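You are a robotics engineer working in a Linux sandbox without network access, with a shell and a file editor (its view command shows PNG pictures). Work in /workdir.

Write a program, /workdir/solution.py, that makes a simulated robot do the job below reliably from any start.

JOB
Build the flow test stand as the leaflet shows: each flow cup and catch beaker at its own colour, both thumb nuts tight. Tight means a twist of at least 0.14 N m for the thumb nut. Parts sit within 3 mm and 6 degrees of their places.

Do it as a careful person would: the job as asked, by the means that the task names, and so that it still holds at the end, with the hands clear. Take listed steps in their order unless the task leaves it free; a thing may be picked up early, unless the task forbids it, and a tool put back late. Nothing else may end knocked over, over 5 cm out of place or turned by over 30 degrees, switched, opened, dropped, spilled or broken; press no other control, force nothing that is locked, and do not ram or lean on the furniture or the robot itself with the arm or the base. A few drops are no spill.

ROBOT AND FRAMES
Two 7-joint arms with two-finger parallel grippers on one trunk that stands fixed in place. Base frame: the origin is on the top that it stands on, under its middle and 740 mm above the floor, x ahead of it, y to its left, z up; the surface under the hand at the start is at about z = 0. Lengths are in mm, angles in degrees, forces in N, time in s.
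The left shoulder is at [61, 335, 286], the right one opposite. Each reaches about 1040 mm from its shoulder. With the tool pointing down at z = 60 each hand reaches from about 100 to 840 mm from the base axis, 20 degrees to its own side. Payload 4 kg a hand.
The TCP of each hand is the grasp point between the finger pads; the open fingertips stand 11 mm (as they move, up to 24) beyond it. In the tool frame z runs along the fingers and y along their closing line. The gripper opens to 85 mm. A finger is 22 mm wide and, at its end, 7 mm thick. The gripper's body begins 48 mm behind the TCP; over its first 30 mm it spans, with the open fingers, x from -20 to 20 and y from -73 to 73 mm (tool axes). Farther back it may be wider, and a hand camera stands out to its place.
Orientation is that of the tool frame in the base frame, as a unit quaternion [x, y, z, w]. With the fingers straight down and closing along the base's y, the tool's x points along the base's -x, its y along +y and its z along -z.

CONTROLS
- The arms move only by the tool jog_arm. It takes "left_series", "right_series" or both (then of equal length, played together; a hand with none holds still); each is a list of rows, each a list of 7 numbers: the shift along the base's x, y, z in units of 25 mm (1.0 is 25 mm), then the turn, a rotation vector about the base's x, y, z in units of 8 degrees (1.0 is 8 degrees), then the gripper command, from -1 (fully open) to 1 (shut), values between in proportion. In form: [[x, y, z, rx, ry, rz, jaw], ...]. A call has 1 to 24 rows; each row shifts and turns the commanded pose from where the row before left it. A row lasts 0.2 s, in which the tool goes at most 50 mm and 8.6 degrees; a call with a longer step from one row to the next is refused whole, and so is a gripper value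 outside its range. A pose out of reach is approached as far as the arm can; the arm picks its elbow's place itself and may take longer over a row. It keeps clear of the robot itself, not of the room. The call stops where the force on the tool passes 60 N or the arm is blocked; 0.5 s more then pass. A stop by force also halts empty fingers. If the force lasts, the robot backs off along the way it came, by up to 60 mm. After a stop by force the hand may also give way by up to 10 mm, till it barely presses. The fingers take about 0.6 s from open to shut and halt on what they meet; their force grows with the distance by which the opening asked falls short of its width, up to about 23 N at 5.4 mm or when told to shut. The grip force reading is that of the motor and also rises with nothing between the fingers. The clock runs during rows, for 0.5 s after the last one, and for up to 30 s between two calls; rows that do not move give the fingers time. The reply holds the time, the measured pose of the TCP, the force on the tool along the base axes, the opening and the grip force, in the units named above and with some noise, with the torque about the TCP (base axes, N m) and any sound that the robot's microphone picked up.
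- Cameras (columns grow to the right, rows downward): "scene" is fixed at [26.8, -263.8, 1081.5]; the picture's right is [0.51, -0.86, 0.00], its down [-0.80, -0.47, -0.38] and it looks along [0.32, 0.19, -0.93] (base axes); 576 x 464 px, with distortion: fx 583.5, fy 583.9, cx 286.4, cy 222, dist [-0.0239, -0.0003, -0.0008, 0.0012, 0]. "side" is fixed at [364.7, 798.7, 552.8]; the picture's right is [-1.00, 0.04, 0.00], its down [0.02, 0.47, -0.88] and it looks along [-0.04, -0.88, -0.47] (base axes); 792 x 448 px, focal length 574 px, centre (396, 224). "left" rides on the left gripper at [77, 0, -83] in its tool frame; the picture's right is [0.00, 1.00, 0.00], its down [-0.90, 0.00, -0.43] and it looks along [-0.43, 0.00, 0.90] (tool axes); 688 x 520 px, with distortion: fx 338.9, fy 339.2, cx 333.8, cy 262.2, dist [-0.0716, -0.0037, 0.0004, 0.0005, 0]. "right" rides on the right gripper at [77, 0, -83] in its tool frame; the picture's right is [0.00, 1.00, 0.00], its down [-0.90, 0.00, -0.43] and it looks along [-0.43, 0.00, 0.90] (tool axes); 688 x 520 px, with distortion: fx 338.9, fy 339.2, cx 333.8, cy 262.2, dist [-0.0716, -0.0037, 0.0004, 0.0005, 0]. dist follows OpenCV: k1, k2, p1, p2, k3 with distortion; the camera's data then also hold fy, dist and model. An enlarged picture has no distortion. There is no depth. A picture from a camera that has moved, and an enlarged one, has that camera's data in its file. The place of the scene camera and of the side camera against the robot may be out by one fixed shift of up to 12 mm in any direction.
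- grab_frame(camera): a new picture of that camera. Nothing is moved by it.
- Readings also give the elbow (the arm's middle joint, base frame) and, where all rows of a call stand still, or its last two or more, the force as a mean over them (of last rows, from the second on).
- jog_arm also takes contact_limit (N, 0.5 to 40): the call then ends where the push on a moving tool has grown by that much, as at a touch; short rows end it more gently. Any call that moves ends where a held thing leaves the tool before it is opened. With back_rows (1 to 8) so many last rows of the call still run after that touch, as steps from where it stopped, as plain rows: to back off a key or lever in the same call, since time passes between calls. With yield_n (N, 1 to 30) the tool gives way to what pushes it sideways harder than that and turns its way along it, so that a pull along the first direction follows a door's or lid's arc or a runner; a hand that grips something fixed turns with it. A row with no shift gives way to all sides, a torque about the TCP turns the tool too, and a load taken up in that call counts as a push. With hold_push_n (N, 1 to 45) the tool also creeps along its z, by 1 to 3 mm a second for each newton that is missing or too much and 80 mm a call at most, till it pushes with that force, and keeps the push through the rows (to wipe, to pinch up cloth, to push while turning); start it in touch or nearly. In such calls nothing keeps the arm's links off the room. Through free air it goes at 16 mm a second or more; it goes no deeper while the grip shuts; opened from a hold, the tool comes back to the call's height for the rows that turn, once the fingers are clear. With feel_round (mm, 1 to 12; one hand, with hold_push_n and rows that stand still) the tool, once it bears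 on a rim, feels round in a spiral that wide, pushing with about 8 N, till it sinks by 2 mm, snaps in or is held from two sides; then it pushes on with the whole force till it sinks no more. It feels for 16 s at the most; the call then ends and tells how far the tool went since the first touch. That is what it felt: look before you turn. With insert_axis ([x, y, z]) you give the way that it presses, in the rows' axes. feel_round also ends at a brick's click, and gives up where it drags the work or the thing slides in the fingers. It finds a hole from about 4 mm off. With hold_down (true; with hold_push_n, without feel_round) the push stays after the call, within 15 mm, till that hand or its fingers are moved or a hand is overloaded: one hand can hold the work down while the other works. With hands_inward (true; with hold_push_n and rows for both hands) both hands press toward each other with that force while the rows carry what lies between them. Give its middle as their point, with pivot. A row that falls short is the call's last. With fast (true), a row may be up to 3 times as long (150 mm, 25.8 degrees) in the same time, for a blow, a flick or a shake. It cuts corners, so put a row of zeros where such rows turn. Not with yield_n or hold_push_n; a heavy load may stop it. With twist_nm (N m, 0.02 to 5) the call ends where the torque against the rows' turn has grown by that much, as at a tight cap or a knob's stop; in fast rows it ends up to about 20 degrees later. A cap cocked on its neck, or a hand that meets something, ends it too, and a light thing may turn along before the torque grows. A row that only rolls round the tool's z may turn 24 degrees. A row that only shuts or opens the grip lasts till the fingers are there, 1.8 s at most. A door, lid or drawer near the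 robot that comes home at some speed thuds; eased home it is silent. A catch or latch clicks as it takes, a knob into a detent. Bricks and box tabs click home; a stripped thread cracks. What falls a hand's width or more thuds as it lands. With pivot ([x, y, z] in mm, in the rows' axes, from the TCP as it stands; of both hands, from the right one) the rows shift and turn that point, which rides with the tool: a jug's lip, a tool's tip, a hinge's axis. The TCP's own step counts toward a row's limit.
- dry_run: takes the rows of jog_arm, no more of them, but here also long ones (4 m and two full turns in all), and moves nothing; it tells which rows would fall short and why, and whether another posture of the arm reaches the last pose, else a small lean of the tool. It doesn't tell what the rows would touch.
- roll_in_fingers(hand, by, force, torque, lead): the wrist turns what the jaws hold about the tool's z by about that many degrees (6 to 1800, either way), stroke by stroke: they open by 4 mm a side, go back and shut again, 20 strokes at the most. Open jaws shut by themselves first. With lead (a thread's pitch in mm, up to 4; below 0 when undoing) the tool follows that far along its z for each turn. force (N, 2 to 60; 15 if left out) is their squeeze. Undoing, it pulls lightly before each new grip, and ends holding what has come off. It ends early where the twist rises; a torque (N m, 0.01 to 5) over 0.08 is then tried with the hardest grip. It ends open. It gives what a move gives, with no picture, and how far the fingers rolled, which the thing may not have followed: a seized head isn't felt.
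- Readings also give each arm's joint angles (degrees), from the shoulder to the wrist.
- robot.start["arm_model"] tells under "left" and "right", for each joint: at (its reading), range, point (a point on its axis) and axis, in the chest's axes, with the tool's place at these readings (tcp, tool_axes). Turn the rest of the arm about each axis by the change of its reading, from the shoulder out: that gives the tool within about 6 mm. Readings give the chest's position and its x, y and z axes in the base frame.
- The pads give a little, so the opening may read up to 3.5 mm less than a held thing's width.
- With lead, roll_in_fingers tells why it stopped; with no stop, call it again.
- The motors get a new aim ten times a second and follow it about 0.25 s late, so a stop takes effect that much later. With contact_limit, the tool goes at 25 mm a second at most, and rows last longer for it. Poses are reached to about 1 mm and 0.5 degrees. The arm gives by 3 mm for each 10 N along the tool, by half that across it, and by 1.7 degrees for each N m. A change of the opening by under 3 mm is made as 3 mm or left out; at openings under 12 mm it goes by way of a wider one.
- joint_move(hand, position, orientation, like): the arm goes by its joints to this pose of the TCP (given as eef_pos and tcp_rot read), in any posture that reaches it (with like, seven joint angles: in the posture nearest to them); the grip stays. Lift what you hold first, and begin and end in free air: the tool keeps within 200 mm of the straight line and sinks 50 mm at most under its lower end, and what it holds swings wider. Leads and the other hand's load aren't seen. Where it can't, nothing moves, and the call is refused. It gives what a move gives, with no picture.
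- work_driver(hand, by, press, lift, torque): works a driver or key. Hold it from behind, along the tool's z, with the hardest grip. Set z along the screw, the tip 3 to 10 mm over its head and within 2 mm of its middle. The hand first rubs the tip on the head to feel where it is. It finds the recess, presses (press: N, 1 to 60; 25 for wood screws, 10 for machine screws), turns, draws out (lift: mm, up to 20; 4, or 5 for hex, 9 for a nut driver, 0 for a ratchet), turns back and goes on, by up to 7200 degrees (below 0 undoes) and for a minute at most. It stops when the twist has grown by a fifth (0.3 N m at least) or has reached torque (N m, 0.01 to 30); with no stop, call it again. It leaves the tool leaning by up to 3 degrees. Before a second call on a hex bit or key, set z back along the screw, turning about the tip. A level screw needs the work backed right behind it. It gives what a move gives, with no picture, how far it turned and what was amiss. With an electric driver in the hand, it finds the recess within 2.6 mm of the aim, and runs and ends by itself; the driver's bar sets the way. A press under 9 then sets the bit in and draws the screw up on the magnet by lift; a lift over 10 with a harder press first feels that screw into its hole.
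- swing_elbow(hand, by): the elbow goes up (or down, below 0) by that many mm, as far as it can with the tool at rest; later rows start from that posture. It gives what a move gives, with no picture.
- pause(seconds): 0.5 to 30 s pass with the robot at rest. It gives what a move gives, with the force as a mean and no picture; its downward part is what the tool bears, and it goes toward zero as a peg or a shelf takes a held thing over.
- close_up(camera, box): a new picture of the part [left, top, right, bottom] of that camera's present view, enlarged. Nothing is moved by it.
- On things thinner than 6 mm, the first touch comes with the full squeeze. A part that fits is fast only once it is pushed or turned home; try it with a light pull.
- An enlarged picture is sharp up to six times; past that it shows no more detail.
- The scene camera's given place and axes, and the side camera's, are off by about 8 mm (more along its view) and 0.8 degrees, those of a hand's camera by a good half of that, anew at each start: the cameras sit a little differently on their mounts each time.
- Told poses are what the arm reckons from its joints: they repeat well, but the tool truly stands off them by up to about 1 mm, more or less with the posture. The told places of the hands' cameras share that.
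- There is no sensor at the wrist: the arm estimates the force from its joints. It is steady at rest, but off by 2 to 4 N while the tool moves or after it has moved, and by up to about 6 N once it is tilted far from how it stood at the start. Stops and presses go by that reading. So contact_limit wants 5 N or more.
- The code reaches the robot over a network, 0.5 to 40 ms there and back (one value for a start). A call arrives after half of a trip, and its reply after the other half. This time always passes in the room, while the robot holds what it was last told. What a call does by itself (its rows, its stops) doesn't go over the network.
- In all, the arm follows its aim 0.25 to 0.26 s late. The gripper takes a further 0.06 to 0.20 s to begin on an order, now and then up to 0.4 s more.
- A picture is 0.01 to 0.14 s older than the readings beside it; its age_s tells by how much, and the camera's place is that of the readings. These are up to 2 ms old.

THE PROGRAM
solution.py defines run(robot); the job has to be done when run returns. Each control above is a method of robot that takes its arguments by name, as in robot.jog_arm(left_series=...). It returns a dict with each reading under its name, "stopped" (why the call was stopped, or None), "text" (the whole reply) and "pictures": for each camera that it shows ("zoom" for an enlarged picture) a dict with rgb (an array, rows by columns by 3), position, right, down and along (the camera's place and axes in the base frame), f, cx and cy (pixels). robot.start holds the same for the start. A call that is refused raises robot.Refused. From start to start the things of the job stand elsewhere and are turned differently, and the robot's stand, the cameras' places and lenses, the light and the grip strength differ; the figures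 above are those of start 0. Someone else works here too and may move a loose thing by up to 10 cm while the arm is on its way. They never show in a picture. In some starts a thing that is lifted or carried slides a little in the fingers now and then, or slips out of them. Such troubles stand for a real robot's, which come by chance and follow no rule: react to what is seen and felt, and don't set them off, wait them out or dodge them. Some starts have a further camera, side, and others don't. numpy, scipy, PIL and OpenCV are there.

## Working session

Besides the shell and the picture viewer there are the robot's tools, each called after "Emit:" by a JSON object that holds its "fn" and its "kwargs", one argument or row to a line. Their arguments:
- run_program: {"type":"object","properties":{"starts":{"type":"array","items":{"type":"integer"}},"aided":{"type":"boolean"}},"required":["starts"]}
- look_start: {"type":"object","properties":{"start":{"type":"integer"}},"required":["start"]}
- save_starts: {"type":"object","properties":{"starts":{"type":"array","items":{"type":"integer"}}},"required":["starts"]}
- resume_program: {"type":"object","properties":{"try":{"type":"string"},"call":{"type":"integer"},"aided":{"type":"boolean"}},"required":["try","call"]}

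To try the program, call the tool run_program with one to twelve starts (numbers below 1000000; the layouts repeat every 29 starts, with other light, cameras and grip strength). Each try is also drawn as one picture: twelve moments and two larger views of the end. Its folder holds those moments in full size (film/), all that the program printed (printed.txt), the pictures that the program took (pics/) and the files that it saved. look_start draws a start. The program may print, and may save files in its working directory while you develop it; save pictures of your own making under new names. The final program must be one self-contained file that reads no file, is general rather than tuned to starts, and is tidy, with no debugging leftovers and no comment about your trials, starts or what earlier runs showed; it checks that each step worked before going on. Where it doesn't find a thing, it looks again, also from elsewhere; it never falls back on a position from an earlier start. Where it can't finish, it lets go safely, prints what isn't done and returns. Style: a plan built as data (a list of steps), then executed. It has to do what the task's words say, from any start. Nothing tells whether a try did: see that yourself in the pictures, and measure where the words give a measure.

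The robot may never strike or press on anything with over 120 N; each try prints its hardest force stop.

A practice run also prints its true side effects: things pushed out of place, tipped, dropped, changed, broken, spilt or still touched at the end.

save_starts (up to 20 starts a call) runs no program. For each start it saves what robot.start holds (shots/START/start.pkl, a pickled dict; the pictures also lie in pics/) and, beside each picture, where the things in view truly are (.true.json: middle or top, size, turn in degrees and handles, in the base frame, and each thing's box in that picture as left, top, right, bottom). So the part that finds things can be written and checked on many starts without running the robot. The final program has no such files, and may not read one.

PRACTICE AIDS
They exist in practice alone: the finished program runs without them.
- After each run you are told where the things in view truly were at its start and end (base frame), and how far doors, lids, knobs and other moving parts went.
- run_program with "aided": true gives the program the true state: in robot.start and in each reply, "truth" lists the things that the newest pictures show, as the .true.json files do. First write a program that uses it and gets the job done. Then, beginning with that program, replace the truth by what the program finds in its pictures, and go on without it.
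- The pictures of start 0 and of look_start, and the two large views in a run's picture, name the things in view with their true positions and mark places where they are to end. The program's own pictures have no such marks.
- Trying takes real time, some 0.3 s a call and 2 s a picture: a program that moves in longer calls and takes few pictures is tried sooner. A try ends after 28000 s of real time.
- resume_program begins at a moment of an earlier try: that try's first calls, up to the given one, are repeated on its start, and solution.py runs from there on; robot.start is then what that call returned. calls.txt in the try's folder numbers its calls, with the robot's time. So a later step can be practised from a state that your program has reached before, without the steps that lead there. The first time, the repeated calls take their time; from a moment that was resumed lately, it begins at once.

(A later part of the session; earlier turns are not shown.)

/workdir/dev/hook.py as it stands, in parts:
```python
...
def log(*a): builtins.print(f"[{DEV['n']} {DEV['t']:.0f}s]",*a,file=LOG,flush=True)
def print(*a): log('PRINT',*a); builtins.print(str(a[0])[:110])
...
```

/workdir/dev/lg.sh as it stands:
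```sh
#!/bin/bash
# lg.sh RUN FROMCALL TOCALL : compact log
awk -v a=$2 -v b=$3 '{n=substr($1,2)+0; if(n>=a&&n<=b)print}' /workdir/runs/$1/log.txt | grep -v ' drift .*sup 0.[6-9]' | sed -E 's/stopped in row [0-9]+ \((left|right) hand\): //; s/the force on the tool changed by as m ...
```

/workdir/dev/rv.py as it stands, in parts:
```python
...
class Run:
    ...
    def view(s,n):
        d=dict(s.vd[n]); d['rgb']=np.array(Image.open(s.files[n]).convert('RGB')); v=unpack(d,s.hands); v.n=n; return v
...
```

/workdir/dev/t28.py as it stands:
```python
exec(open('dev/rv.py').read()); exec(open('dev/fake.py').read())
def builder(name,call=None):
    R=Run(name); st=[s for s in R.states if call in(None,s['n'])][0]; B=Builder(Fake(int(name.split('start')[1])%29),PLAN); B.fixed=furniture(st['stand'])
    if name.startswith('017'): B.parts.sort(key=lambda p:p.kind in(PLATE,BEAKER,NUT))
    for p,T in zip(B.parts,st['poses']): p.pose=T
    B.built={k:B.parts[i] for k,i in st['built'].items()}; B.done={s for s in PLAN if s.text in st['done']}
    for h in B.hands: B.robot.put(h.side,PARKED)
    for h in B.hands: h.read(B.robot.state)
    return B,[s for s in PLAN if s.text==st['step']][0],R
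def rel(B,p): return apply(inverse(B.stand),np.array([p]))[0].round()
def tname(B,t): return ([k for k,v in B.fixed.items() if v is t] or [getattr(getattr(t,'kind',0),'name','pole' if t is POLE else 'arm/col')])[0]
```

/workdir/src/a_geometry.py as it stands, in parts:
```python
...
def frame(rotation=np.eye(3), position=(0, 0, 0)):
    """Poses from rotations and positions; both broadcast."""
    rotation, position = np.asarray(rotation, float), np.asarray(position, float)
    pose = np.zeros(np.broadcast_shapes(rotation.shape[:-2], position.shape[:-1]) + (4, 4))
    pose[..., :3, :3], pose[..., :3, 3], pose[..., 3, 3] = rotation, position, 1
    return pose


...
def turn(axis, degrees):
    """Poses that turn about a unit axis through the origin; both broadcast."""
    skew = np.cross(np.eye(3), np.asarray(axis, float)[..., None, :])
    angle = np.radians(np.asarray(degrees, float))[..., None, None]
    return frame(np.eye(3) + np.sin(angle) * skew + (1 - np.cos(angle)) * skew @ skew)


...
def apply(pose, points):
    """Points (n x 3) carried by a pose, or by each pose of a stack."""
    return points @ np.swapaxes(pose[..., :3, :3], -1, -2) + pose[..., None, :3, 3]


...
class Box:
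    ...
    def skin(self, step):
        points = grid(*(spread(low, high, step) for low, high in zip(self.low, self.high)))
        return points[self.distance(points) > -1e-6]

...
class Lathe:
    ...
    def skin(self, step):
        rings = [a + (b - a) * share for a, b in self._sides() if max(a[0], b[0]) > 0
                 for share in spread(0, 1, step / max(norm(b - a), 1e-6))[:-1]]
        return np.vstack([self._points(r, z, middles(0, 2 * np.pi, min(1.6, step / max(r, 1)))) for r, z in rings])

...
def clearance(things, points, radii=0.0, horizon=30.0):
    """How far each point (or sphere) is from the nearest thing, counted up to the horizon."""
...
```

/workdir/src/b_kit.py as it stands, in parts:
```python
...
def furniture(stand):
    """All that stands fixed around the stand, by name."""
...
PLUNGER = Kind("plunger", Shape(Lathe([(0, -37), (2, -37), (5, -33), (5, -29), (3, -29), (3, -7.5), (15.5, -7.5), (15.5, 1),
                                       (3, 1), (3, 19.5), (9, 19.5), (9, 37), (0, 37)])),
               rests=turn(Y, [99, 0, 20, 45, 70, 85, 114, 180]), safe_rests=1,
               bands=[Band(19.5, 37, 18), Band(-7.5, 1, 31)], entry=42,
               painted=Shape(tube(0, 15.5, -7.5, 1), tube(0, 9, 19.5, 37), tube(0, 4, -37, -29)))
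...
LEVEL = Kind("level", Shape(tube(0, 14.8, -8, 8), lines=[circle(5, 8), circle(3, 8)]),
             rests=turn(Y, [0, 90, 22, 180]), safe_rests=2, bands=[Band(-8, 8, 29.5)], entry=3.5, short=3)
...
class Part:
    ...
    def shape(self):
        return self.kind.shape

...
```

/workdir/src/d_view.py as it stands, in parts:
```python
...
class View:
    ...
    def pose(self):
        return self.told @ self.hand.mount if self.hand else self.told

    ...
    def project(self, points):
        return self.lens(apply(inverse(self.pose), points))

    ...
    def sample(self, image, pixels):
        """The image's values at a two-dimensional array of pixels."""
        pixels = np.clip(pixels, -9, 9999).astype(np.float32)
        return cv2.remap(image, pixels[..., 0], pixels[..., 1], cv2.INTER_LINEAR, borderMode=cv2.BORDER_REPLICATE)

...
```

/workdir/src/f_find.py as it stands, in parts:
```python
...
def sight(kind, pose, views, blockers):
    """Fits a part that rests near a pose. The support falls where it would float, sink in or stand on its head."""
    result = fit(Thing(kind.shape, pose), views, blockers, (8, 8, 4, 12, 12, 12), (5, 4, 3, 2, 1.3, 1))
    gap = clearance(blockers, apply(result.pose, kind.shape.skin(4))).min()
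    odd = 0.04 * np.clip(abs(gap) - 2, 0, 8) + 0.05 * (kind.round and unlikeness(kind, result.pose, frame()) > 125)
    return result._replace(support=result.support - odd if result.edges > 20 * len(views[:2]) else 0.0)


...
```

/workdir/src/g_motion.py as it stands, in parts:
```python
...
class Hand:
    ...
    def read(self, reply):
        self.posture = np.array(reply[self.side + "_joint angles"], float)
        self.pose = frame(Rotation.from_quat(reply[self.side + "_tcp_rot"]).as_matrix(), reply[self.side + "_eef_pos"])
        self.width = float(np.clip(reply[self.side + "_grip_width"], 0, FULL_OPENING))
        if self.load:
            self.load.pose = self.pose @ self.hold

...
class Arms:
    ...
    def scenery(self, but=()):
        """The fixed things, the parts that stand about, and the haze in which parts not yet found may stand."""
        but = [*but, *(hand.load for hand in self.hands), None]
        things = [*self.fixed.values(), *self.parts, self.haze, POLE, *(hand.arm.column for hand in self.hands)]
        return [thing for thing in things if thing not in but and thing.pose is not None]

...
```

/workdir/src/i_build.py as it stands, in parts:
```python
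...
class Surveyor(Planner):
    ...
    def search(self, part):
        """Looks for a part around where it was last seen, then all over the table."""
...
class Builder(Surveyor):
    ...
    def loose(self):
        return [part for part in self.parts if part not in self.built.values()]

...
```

View /workdir/m0.png

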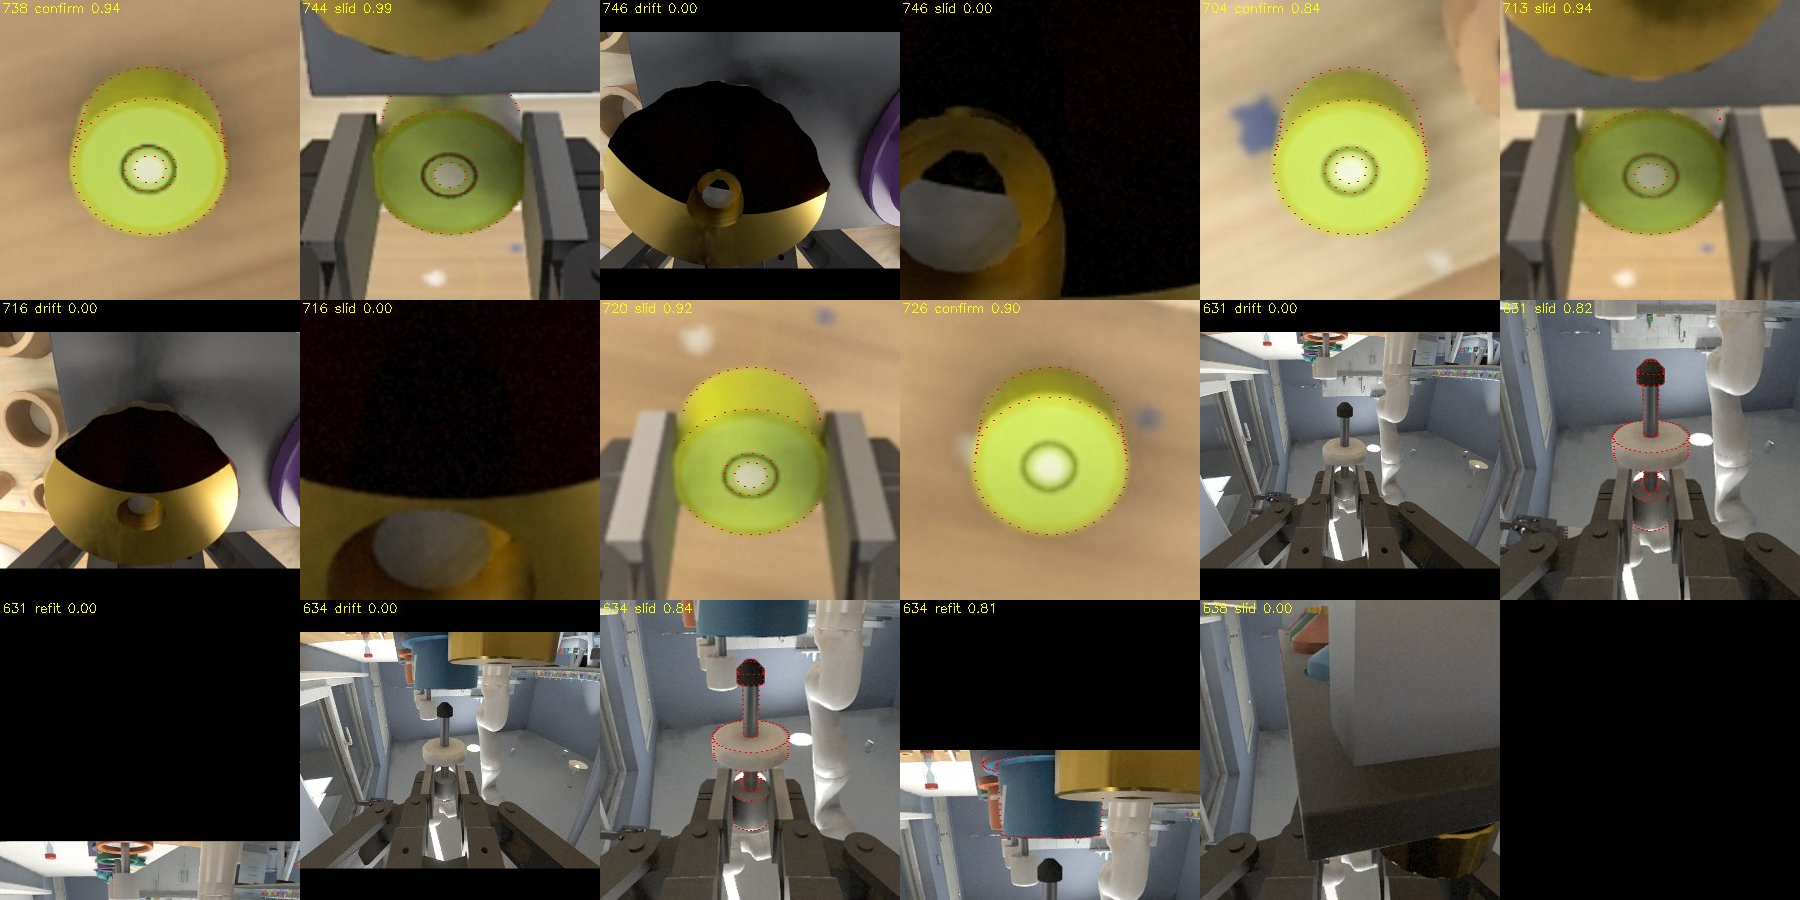

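```bash
cd /workdir && grep -h -c slipped runs/01[4-8]*/log.txt | tr '\n' ' '; echo; bash dev/lg.sh 018_start29 352 378 190 | grep -v -E 'firm|drift|against' | head -24; echo; grep -h REFUSED runs/018*/log.txt | cut -c1-300; grep -B1 -A1 -E '^(65[0-2]) ' runs/018_start29/moves.txt | cut -c1-200; grep -E '^(24[2-6]) ' runs/018_start35/moves.txt| cut -c1-200;  grep -E '^(67[89]|68[0-2]) ' runs/018_start30/moves.txt| cut -c1-200; bash dev/lg.sh 018_start36 100 175 150 | grep -v -E 'firm|drift|against|slid' | head -60
```

```text
0 0 0 3 0 0 0 0 0 1 0 0 0 0 0 0 0 
[355 785s] sits_at nut 1v sup 0.92 n 83 [0.2 0.1 0.8 -0.5 -0.4 -0.]
[355 785s] ==== STEP right thumb nut tight rss 248 cpu 69
[359 794s] <genexpr> nut 1v sup 0.55 n 85 [0.8 0.2 -1.2 -0. 0. 0.]
[359 794s] <genexpr> nut 1v sup 0.80 n 85 [-0.7 0.1 1.7 -0. 0. 0.]
[359 794s] <genexpr> nut 1v sup 0.91 n 85 [0.5 0.3 0.5 -0. 0. -0.]
[363 865s] roll_in_fingers None 970.0 [348.5, -231.9, 162.7] 40.2 -175.4 [0.3, 1.7, -2.2]
[364 925s] roll_in_fingers None 720.0 [347.2, -230.2, 161.3] 39.2 -175.1 [0.4, -0.7, -1.3]
[365 988s] roll_in_fingers the twist at the wrist rose to the torque asked for 553.0 [347.9, -230.4, 159.8] 38.5 -72.2 [-0.8, 1.6, -0.8]
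[366 999s] roll_in_fingers the twist at the wrist rose to the torque asked for 2.0 [348.3, -230.2, 159.7] 38.5 -76.0 [0.4, 0.8, 0.2]
[368 1001s] <genexpr> nut 1v sup 0.97 n 85 [-0. 0. 1.8 0. -0. 0.]
[368 1001s] <genexpr> nut 1v sup 0.97 n 85 [0. -0.6 -0.7 0. 0. 0.]
[368 1001s] <genexpr> nut 1v sup 0.98 n 85 [0.1 -1.2 -3.5 -0. -0. -0.]
[368 1001s] PRINT right thumb nut tight: the nut does not come down tight
[368 1001s] ==== STEP right thumb nut tight rss 248 cpu 69
[372 1008s] <genexpr> nut 1v sup 0.90 n 85 [0.1 0.8 1. -0. 0. -0.]
[372 1008s] <genexpr> nut 1v sup 0.94 n 85 [0.8 1.1 -0.9 -0. 0. -0.]
[372 1008s] <genexpr> nut 1v sup 0.54 n 85 [-0.5 0.2 0.4 -0. -0. -0.]
[378 1027s] roll_in_fingers the twist at the wrist rose to the torque asked for 21.0 [349.1, -231.2, 157.5] 40.2 -12.1 [1.8, -0.6, 0.1]

[651 1543s] REFUSED joint_move it found no way there; nothing moved
[244 509s] REFUSED joint_move it found no way there; nothing moved
649 1537.6 jog_arm right [295.3, -399.2, 36.2] 40.2 [-29.0, 48.8, -0.2, 109.2, -10.8, 62.0, -5.7]
650 1538.5 jog_arm right [295.2, -399.2, 36.2] 17.8 [-29.0, 48.9, -0.2, 109.2, -10.8, 62.0, -5.8]
651 1543.0 jog_arm right [295.7, -399.4, 132.2] 17.8 [-28.7, 36.7, 0.2, 107.8, -10.0, 75.4, -8.1]
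652 1545.4 jog_arm right [295.3, -399.3, 172.0] 17.8 [-28.6, 32.3, 0.3, 106.0, -9.8, 81.5, -9.2]
653 1547.5 joint_move right [186.4, -470.2, 114.9] 17.8 [-25.6, 32.0, -2.4, 124.0, 17.7, 61.9, 9.5]
242 505.7 jog_arm right [486.5, -568.4, 97.6] 40.0 [-59.2, 42.8, -50.6, 109.4, 62.9, 43.5, 107.2]
243 507.5 joint_move right [519.3, -332.9, 194.5] 40.0 [-47.7, 31.2, -68.7, 116.2, 58.7, 42.3, 118.1]
244 509.3 joint_move right [420.4, -130.7, 250.0] 40.0 [-36.3, 20.9, -88.1, 122.8, 55.9, 42.8, 127.2]
245 512.5 joint_move right [212.2, -163.9, 182.1] 40.0 [-18.8, 46.5, -68.4, 113.4, 11.8, 73.6, 129.5]
246 514.2 joint_move right [147.6, -169.2, 149.7] 40.0 [-9.5, 68.7, -49.8, 110.5, 1.4, 80.2, 133.0]
679 1646.4 joint_move right [546.1, -254.1, 288.8] 53.7 [-6.9, 18.2, -8.5, 91.4, -14.2, 59.5, -67.2]
680 1650.5 joint_move right [591.6, -328.6, 621.7] 53.7 [0.8, -10.0, 0.6, 95.2, 0.7, 24.6, -0.5]
681 1653.3 joint_move left [284.7, -28.1, 169.4] 57.6 [63.3, 39.9, 5.9, 79.7, 0.1, 83.6, 32.0]
682 1655.6 jog_arm left [282.3, -23.2, 203.5] 56.4 [62.8, 37.8, 5.5, 77.2, 0.2, 89.1, 32.3]
[102 237s] gauge misfit 59.7 [-1.1 0.7 59.5 0.1 0.2 -0.]
[106 244s] side view True 0.1s [256.8 178.4 226.1] [4.4 42.8 0.4 83.8 -40.3 88.3 10.1]
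[108 244s] gauge misfit 27.8 [0.8 -0.5 27.6 0.1 -0.4 -0.1]
[111 245s] gauge misfit 23.0 [0.2 0.1 22.7 -0.1 0.1 -0.1]
[113 250s] jog_arm STOP contact [44.9 -0.4 106.]
[113 250s] lowered 7.1 off [-0.16 0.45]
[115 250s] gauge misfit 16.0 [-0.2 1.4 7.9 4.3 0.1 0.2]
[119 253s] gauge misfit 22.2 [-0.1 0. 21.9 0.2 0. 0.]
[121 257s] jog_arm STOP contact [45.1 2. 105.8]
[121 257s] lowered 7.3 off [-0.02 1.3]
[123 257s] gauge misfit 16.3 [-0. 2.5 8. 4.3 0.2 0.1]
[128 262s] gauge misfit 22.9 [0.7 1.3 22.5 0.2 -0.2 0.1]
[130 266s] jog_arm STOP contact [45.4 3.1 105.2]
[130 266s] lowered 7.2 off [0.25 0.96]
[132 266s] gauge misfit 16.4 [0.1 2.7 8.1 4.3 0.5 0.2]
[138 271s] gauge misfit 23.7 [0.1 -1.1 22.8 0.5 -0.2 0.1]
[140 276s] jog_arm STOP contact [44.5 2.9 104.5]
[140 276s] lowered 7.3 off [-0.3 -0.69]
[142 276s] gauge misfit 7.2 [-0.4 0.2 7.1 0. -0.3 0.1]
[146 279s] gauge misfit 32.1 [1. -2.8 23.2 -4.8 -0. 0.]
[151 285s] gauge misfit 23.2 [1.6 -0.4 23. 0.1 -0.2 0.]
[154 289s] jog_arm STOP contact [45.7 1.8 111.6]
[154 289s] lowered 14.5 off [0.89 -0.35]
[156 289s] gauge misfit 15.0 [0.7 -0.4 14.7 0.1 0.2 -0.1]
[162 294s] gauge misfit 22.8 [-1. 0.3 22.6 0.1 -0.1 -0.1]
[164 299s] jog_arm STOP contact [44.6 2.8 104.3]
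[164 299s] lowered 7.4 off [-0.29 0.84]
[166 299s] gauge misfit 16.4 [-0.3 2.5 8. 4.3 -0.1 0.1]
[167 301s] PRINT ruled plate into its slots: the part does not go in
[168 303s] set aside
```

```bash
cd /workdir && cat dev/t30.py | cut -c1-250; bash dev/lg.sh 018_start36 106 116 150; bash dev/lg.sh 018_start36 180 215 150 | grep -E 'gauge|lowered|side|sits|plan'; python3 dev/t30.py 018_start36 110 111 114 115
```

```text
exec(open('dev/rv.py').read())
R=Run(sys.argv[1]); ims=[]
for n in map(int,sys.argv[2:]):
    v=R.view(n); im=v.rgb
    fs=[f for f in R.fits if n in f['n'] and f['who']!='firm']
    for f in fs:
        v.told=f['told'][f['n'].index(n)]; bl=[Thing(SH[a],T) for a,T in f['blockers']]
        im=overlay(v,[Thing(SH[f['name']],f['pose'])],bl,im,(255,0,0) if f['who']=='drift' else (0,255,0))
    im=im.copy(); cv2.putText(im,str(n)+' '+' '.join(f"{f['who']} {f['support']:.2f}" for f in fs),(3,14),0,.5,(255,255,0)); ims.append(im)
sheet(ims,2)
[106 244s] side view True 0.1s [256.8 178.4 226.1] [4.4 42.8 0.4 83.8 -40.3 88.3 10.1]
[108 244s] firm plate 2v sup 0.82 n 429 [0. 0.1 0.1 -0. -0. -0.1]
[108 244s] slid plate 2v sup 0.86 n 429 [-0.4 -0. 0.9 0. 0.2 0.]
[108 244s] against_base plate 1v sup 0.78 n 148 [-0. 0. -0. -0. -0. 0.]
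[108 244s] against_base plate 1v sup 0.90 n 281 [-0.1 0.1 -0. 0.1 0. 0.1]
[108 244s] gauge misfit 27.8 [0.8 -0.5 27.6 0.1 -0.4 -0.1]
[111 245s] firm plate 2v sup 0.84 n 420 [0. 0. 0. 0. -0. 0.]
[111 245s] slid plate 2v sup 0.85 n 420 [0.2 0. 0. 0. -0.1 -0.]
[111 245s] against_base plate 1v sup 0.76 n 148 [0. 0.1 -0. -0. -0.1 0.]
[111 245s] against_base plate 1v sup 0.90 n 272 [-0. 0. -0. 0.1 0. 0.1]
[111 245s] gauge misfit 23.0 [0.2 0.1 22.7 -0.1 0.1 -0.1]
[113 250s] jog_arm STOP contact [44.9 -0.4 106.]
[113 250s] lowered 7.1 off [-0.16 0.45]
[115 250s] firm plate 2v sup 0.53 n 358 [0. -0. -0. 0.1 0. 0.1]
[115 250s] slid plate 2v sup 0.86 n 389 [1.2 -0. -0.8 0.1 3.9 -0.]
[115 250s] against_base plate 1v sup 0.77 n 148 [-0. 0.1 0. -0. 0. 0.1]
[115 250s] against_base plate 1v sup 0.91 n 246 [-0. -0. 0. 0.1 0. 0.1]
[115 250s] gauge misfit 16.0 [-0.2 1.4 7.9 4.3 0.1 0.2]
[180 321s] plan 0.1s right direct cost 1.8 at [25.1 -388.8 65.2] tilt 12 slant 3/15 w 3 open 25.0 way 1 to [44.8 3.2 95.8]
[184 334s] plan 0.0s right direct cost 1.6 at [24.5 -389.9 44.3] tilt 0 slant 0/0 w 3 open 25.0 way 1 to [44.8 0. 97.9]
[196 352s] gauge misfit 66.8 [0.2 5.5 60.8 -3.2 0.4 0.4]
[200 359s] side view True 0.1s [216.8 145.6 195.5] [7.7 41.8 -0.7 93.3 -42.9 79.6 13.2]
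[202 359s] gauge misfit 34.8 [0.3 2.5 30.2 2.5 0.3 -0.2]
[207 365s] gauge misfit 23.1 [-0.5 0.7 23. -0. -0.3 0.3]
[210 370s] lowered 14.9 off [0.13 0.52]
[212 370s] gauge misfit 16.8 [-0.2 0.4 14.7 -1.2 0.3 0.1]
```

View /workdir/m0.png

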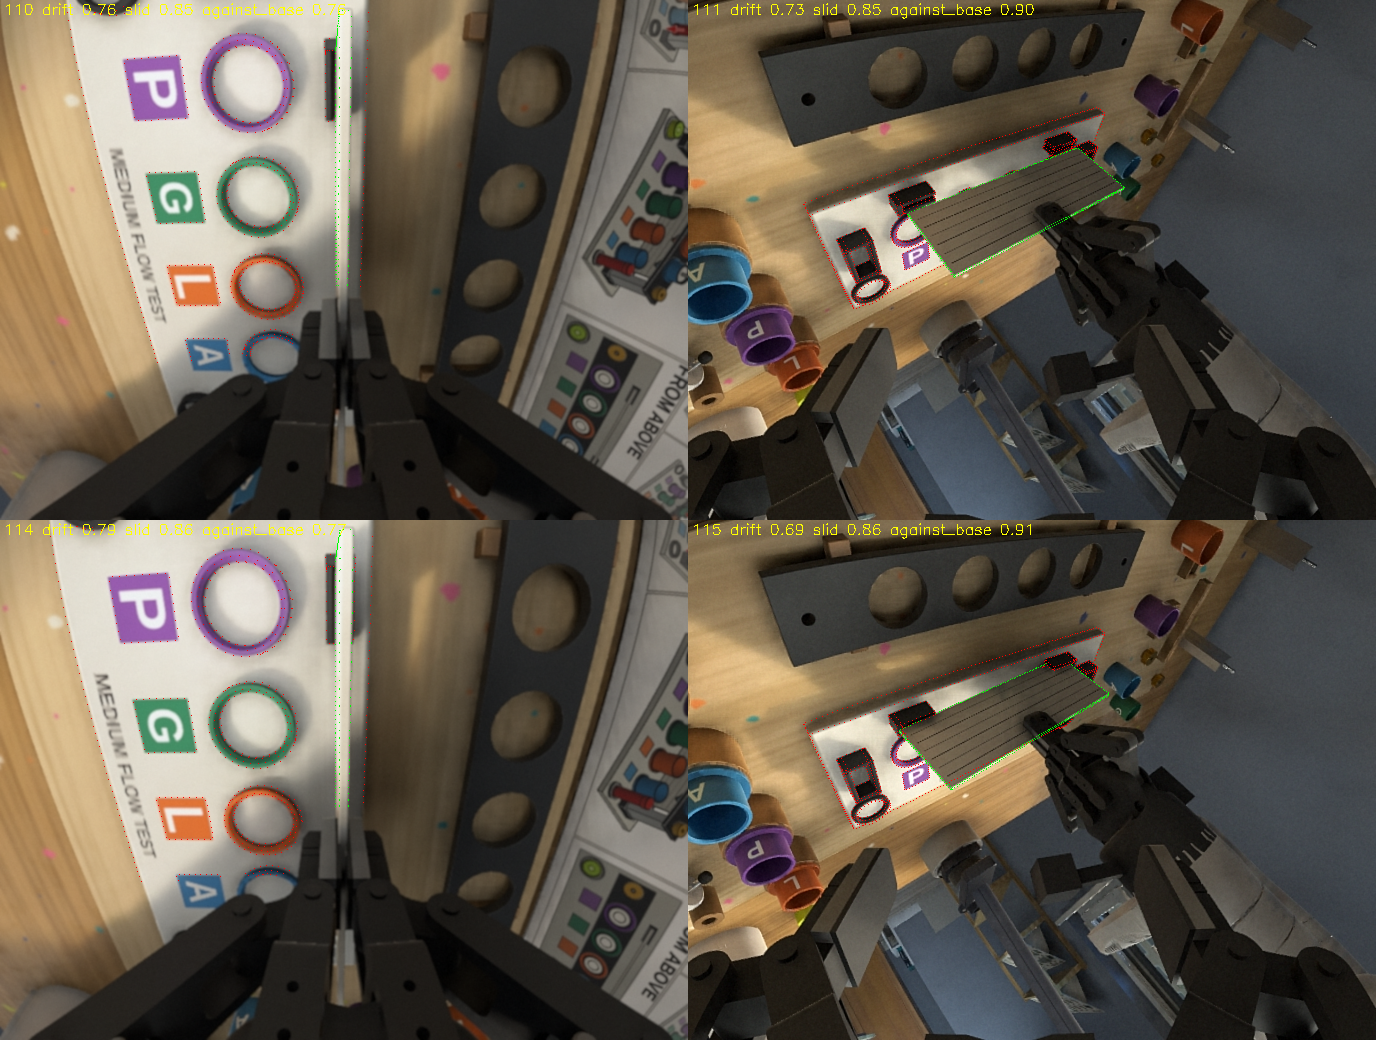

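```bash
cd /workdir && python3 - <<'E'
import glob,re
for kind in('ruled plate','bridge onto','leg into'):
  print(kind)
  for f in sorted(glob.glob('runs/01[6-8]*/log.txt')):
    L=open(f).read().split('\n'); on=False; out=[]; last=''
    for i,l in enumerate(L):
        if '==== STEP' in l: on=kind in l
        if on and 'gauge misfit' in l: last=l
        if on and 'lowered' in l and 'gauge' in ''.join(L[i:i+14]):
            m=re.search(r'lowered (\S+) off \[(.*)\]',l); nxt=[x for x in L[i:i+14] if 'gauge misfit' in x][0]; g=[float(x) for x in re.search(r'\[([^\[]*)\]$',nxt).group(1).split()]
            o=[float(x) for x in m.group(2).split()]; out.append(f"{float(m.group(1)):.0f}({o[0]:+.1f},{o[1]:+.1f}>{g[0]:+.1f},{g[1]:+.1f} r{g[3]:+.0f})")
    if out: print(' ',f[5:17],' '.join(out))
E
```

```text
ruled plate
  016_start1/l 16(-0.3,-0.1>-0.7,-0.6 r+0) 9(-1.0,+0.4>-1.1,+1.6 r+4) 1(-0.7,+0.4>-0.7,+0.2 r-1)
  016_start19/ 7(+0.1,+0.5>-0.3,-3.0 r-5) 2(+1.2,+0.6>+1.2,+2.3 r-1) 1(+0.3,+0.1>-0.0,-1.1 r-2) -1(-0.1,+0.2>-0.6,+0.6 r-0)
  016_start2/l 8(-0.0,+0.1>-0.4,-1.3 r-2) 8(-0.1,+0.3>+0.3,-1.5 r-2) 14(+0.5,-0.0>+0.6,-1.2 r-2) 9(-0.2,+0.5>-0.1,-0.7 r-2) 15(+0.5,-0.4>+0.6,-0.5 r-1)
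  018_start29/ 8(+0.5,+0.5>+0.5,-0.7 r-3) 1(+0.2,-0.1>+0.4,-0.1 r-0)
  018_start30/ 0(+0.5,+0.1>+0.6,+0.4 r+0)
  018_start32/ 1(+1.0,-0.0>+0.4,-0.7 r-0)
  018_start33/ 0(+0.3,+0.1>+0.1,+0.1 r-1)
  018_start34/ 8(+0.2,-0.4>+0.1,+1.2 r+4) 1(+0.2,-0.2>+0.1,+0.1 r-0)
  018_start35/ 0(+0.0,+0.1>+0.3,-0.2 r-0)
  018_start36/ 0(-0.2,+0.2>-1.1,+0.7 r+0) 7(-0.2,+0.5>-0.2,+1.4 r+4) 7(-0.0,+1.3>-0.0,+2.5 r+4) 7(+0.2,+1.0>+0.1,+2.7 r+4) 7(-0.3,-0.7>-0.4,+0.2 r+0) 14(+0.9,-0.3>+0.7,-0.4 r+0) 7(-0.3,+0.8>-0.3,+2.5 r+4) -2(-0.0,-0.1>+0.2,+5.5 r-3) 15(+0.1,+0.5>-0.2,+0.4 r-1) 8(+0.2,+0.9>-0.1,-9.4 r-5) 16(+0.7,+1.1>+0.8,+0.8 r-0) 7(+0.0,-0.4>+0.1,-6.6 r-5) -0(+0.6,+0.4>+0.7,+0.4 r+0)
bridge onto
  016_start1/l 23(-0.2,+0.8>-0.8,+0.3 r-0) 12(-0.5,+0.1>-0.0,-0.1 r-5) 1(-0.7,+0.0>-1.0,-0.3 r-0)
  017_start18/ 0(+0.2,-0.6>+0.4,-0.7 r+0)
  017_start19/ 22(+0.6,+0.8>+0.3,+1.0 r-0) 22(+0.2,+0.1>+0.3,+0.1 r-0) 22(+0.5,+1.6>+0.4,+1.6 r-0) 22(+0.3,+1.1>+0.5,+1.0 r-0) 22(+0.6,+0.8>+0.5,+0.8 r-0) 0(+0.7,+0.1>-1.8,-0.2 r+0) 0(-0.0,+0.3>+0.2,-0.2 r+0)
  017_start2/l 0(-0.1,+0.6>-0.2,+0.9 r-0)
  018_start29/ 0(+0.4,-0.2>+0.5,-0.0 r+0)
  018_start30/ 0(+1.1,+0.6>+0.9,+0.5 r+0)
  018_start32/ 1(+0.1,-0.3>-0.0,-0.7 r-0)
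  018_start34/ -0(-0.4,+0.7>-0.4,+0.5 r+0)
  018_start35/ 0(-0.3,+0.2>-0.4,+0.2 r-0)
  018_start36/ -0(+0.7,-0.3>+0.5,-0.1 r+0)
leg into
  016_start1/l 1(+0.7,+0.1>+0.6,-0.1 r-0) 1(-0.2,+0.6>-0.4,+0.6 r+0)
  017_start18/ 0(+0.1,+0.5>+0.0,+0.2 r-0) 0(-0.2,-0.4>-0.3,+0.0 r+0)
  017_start19/ 3(-0.5,-0.5>-0.9,+0.3 r-0) 16(-0.6,+0.3>-1.0,-0.6 r+0)
  017_start2/l 0(-0.3,+0.4>-0.3,+0.5 r-0) -0(+0.1,-0.2>+0.3,-0.1 r-0)
  017_start6/l 1(+0.5,-0.1>+0.1,-0.3 r+0) 0(-0.2,-0.2>-0.3,-0.2 r+0)
  018_start29/ -0(+0.1,+0.3>-0.1,+0.2 r-0) 0(-0.1,-0.6>-0.1,-0.6 r+0)
  018_start30/ 0(+0.1,-0.0>+0.0,+0.1 r-0) 1(-0.2,-0.4>-0.3,-0.1 r+0)
  018_start32/ 13(-0.4,+0.5>-0.1,+0.6 r-0) -0(-0.2,+0.7>+0.3,-0.8 r-0) 0(+0.2,+0.1>+0.2,+0.1 r+0)
  018_start33/ 0(+0.0,+0.3>+0.1,+0.3 r-0)
  018_start34/ 0(-0.2,+0.6>-0.3,+0.6 r+0) 0(-0.3,-0.1>-0.1,-0.1 r-0)
  018_start35/ -1(-0.1,-0.7>+0.1,+0.7 r+0) -0(-0.5,+0.4>-0.2,+0.1 r+0) -0(-0.5,-0.8>-0.5,-0.8 r+0)
  018_start36/ 0(-0.3,+1.0>-0.2,+0.8 r-0) 0(+0.0,-0.2>-2.3,-0.3 r-0) 0(-0.3,+0.2>+0.1,+0.4 r+0)
```

```bash
cd /workdir && cat > dev/t34.py <<'E'
__name__='x'
exec(open('dev/t33.py').read())
B,step,R=builder('018_start30',627)
part=[p for p in B.loose() if p.kind is PLUNGER][0]
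things=B.scenery([part]); skin=apply(part.pose,part.shape.skin(6)); print(part.pose[:3,2])
for z in range(0,100,6):
    print(z,[(tname(B,t),round(g,1)) for t in things for g in [clearance([t],skin+z*Z).min()] if g<9],end='; ')
R=Run('018_start35'); f=[f for f in R.fits if 726 in f['n'] and f['who']=='confirm'][0]; v=R.view(726); fx=list(furniture(R.stand).values())
T=[f for f in R.fits if f['who']=='slid' and 720 in f['n']][0]['pose']; T=frame(T[:3,:3],f['pose'][:3,3])
for P in (T,T@turn(X,180)):
    r=sight(LEVEL,P,[v],fx); print(r.support,r.edges,r.pose[:3,2:].T)
p=v.project(apply(T,np.array([[0,y,8] for y in np.arange(-16,16.1,.5)]))); print(v.sample(v.rgb,p[None])[0].T)
E
python3 dev/t34.py
```

```text
[-0. -0.  1.]
0 [('bridge', np.float64(-1.6)), ('flow cup', np.float64(-1.2))]; 6 [('bridge', np.float64(-3.6)), ('flow cup', np.float64(-1.2))]; 12 [('bridge', np.float64(-2.4)), ('flow cup', np.float64(1.0))]; 18 [('bridge', np.float64(3.6)), ('flow cup', np.float64(7.1))]; 24 [('flow cup', np.float64(8.5))]; 30 [('flow cup', np.float64(8.5))]; 36 [('flow cup', np.float64(8.6))]; 42 []; 48 []; 54 []; 60 []; 66 []; 72 []; 78 []; 84 []; 90 []; 96 []; 0.871303723473799 111 [[  0.06   0.01   1.  ]
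 [168.48  50.43   8.82]]
0.901823055755005 85 [[ -0.05  -0.01  -1.  ]
 [168.49  50.44   8.9 ]]
[[127 140 163 182 189 188 189 192 192 191 192 190 191 191 190 189 190 191 191 190 185 160 123 133 166 194 209 223 231 234 234 233 232 232 231 231 229 222 209 194 175 141 112 130 161 179
  180 178 178 177 177 177 177 177 177 178 179 179 176 174 173 170 160 146 136]
 [106 127 159 186 198 201 208 215 219 220 221 219 220 220 220 219 218 220 220 219 211 184 144 154 188 214 226 234 237 237 235 235 234 233 233 232 233 230 223 212 196 163 133 151 185 205
  207 206 205 204 205 204 204 204 203 204 203 200 194 187 179 169 149 123 105]
 [ 47  43  47  49  46  44  50  59  64  65  66  65  65  65  65  64  64  65  67  69  71  59  31  42  71  98 124 153 175 187 191 191 189 189 189 186 178 161 132 104  80  50  25  37  58  67
   63  60  59  58  57  57  57  57  58  59  58  54  47  39  39  44  48  50  50]]
```

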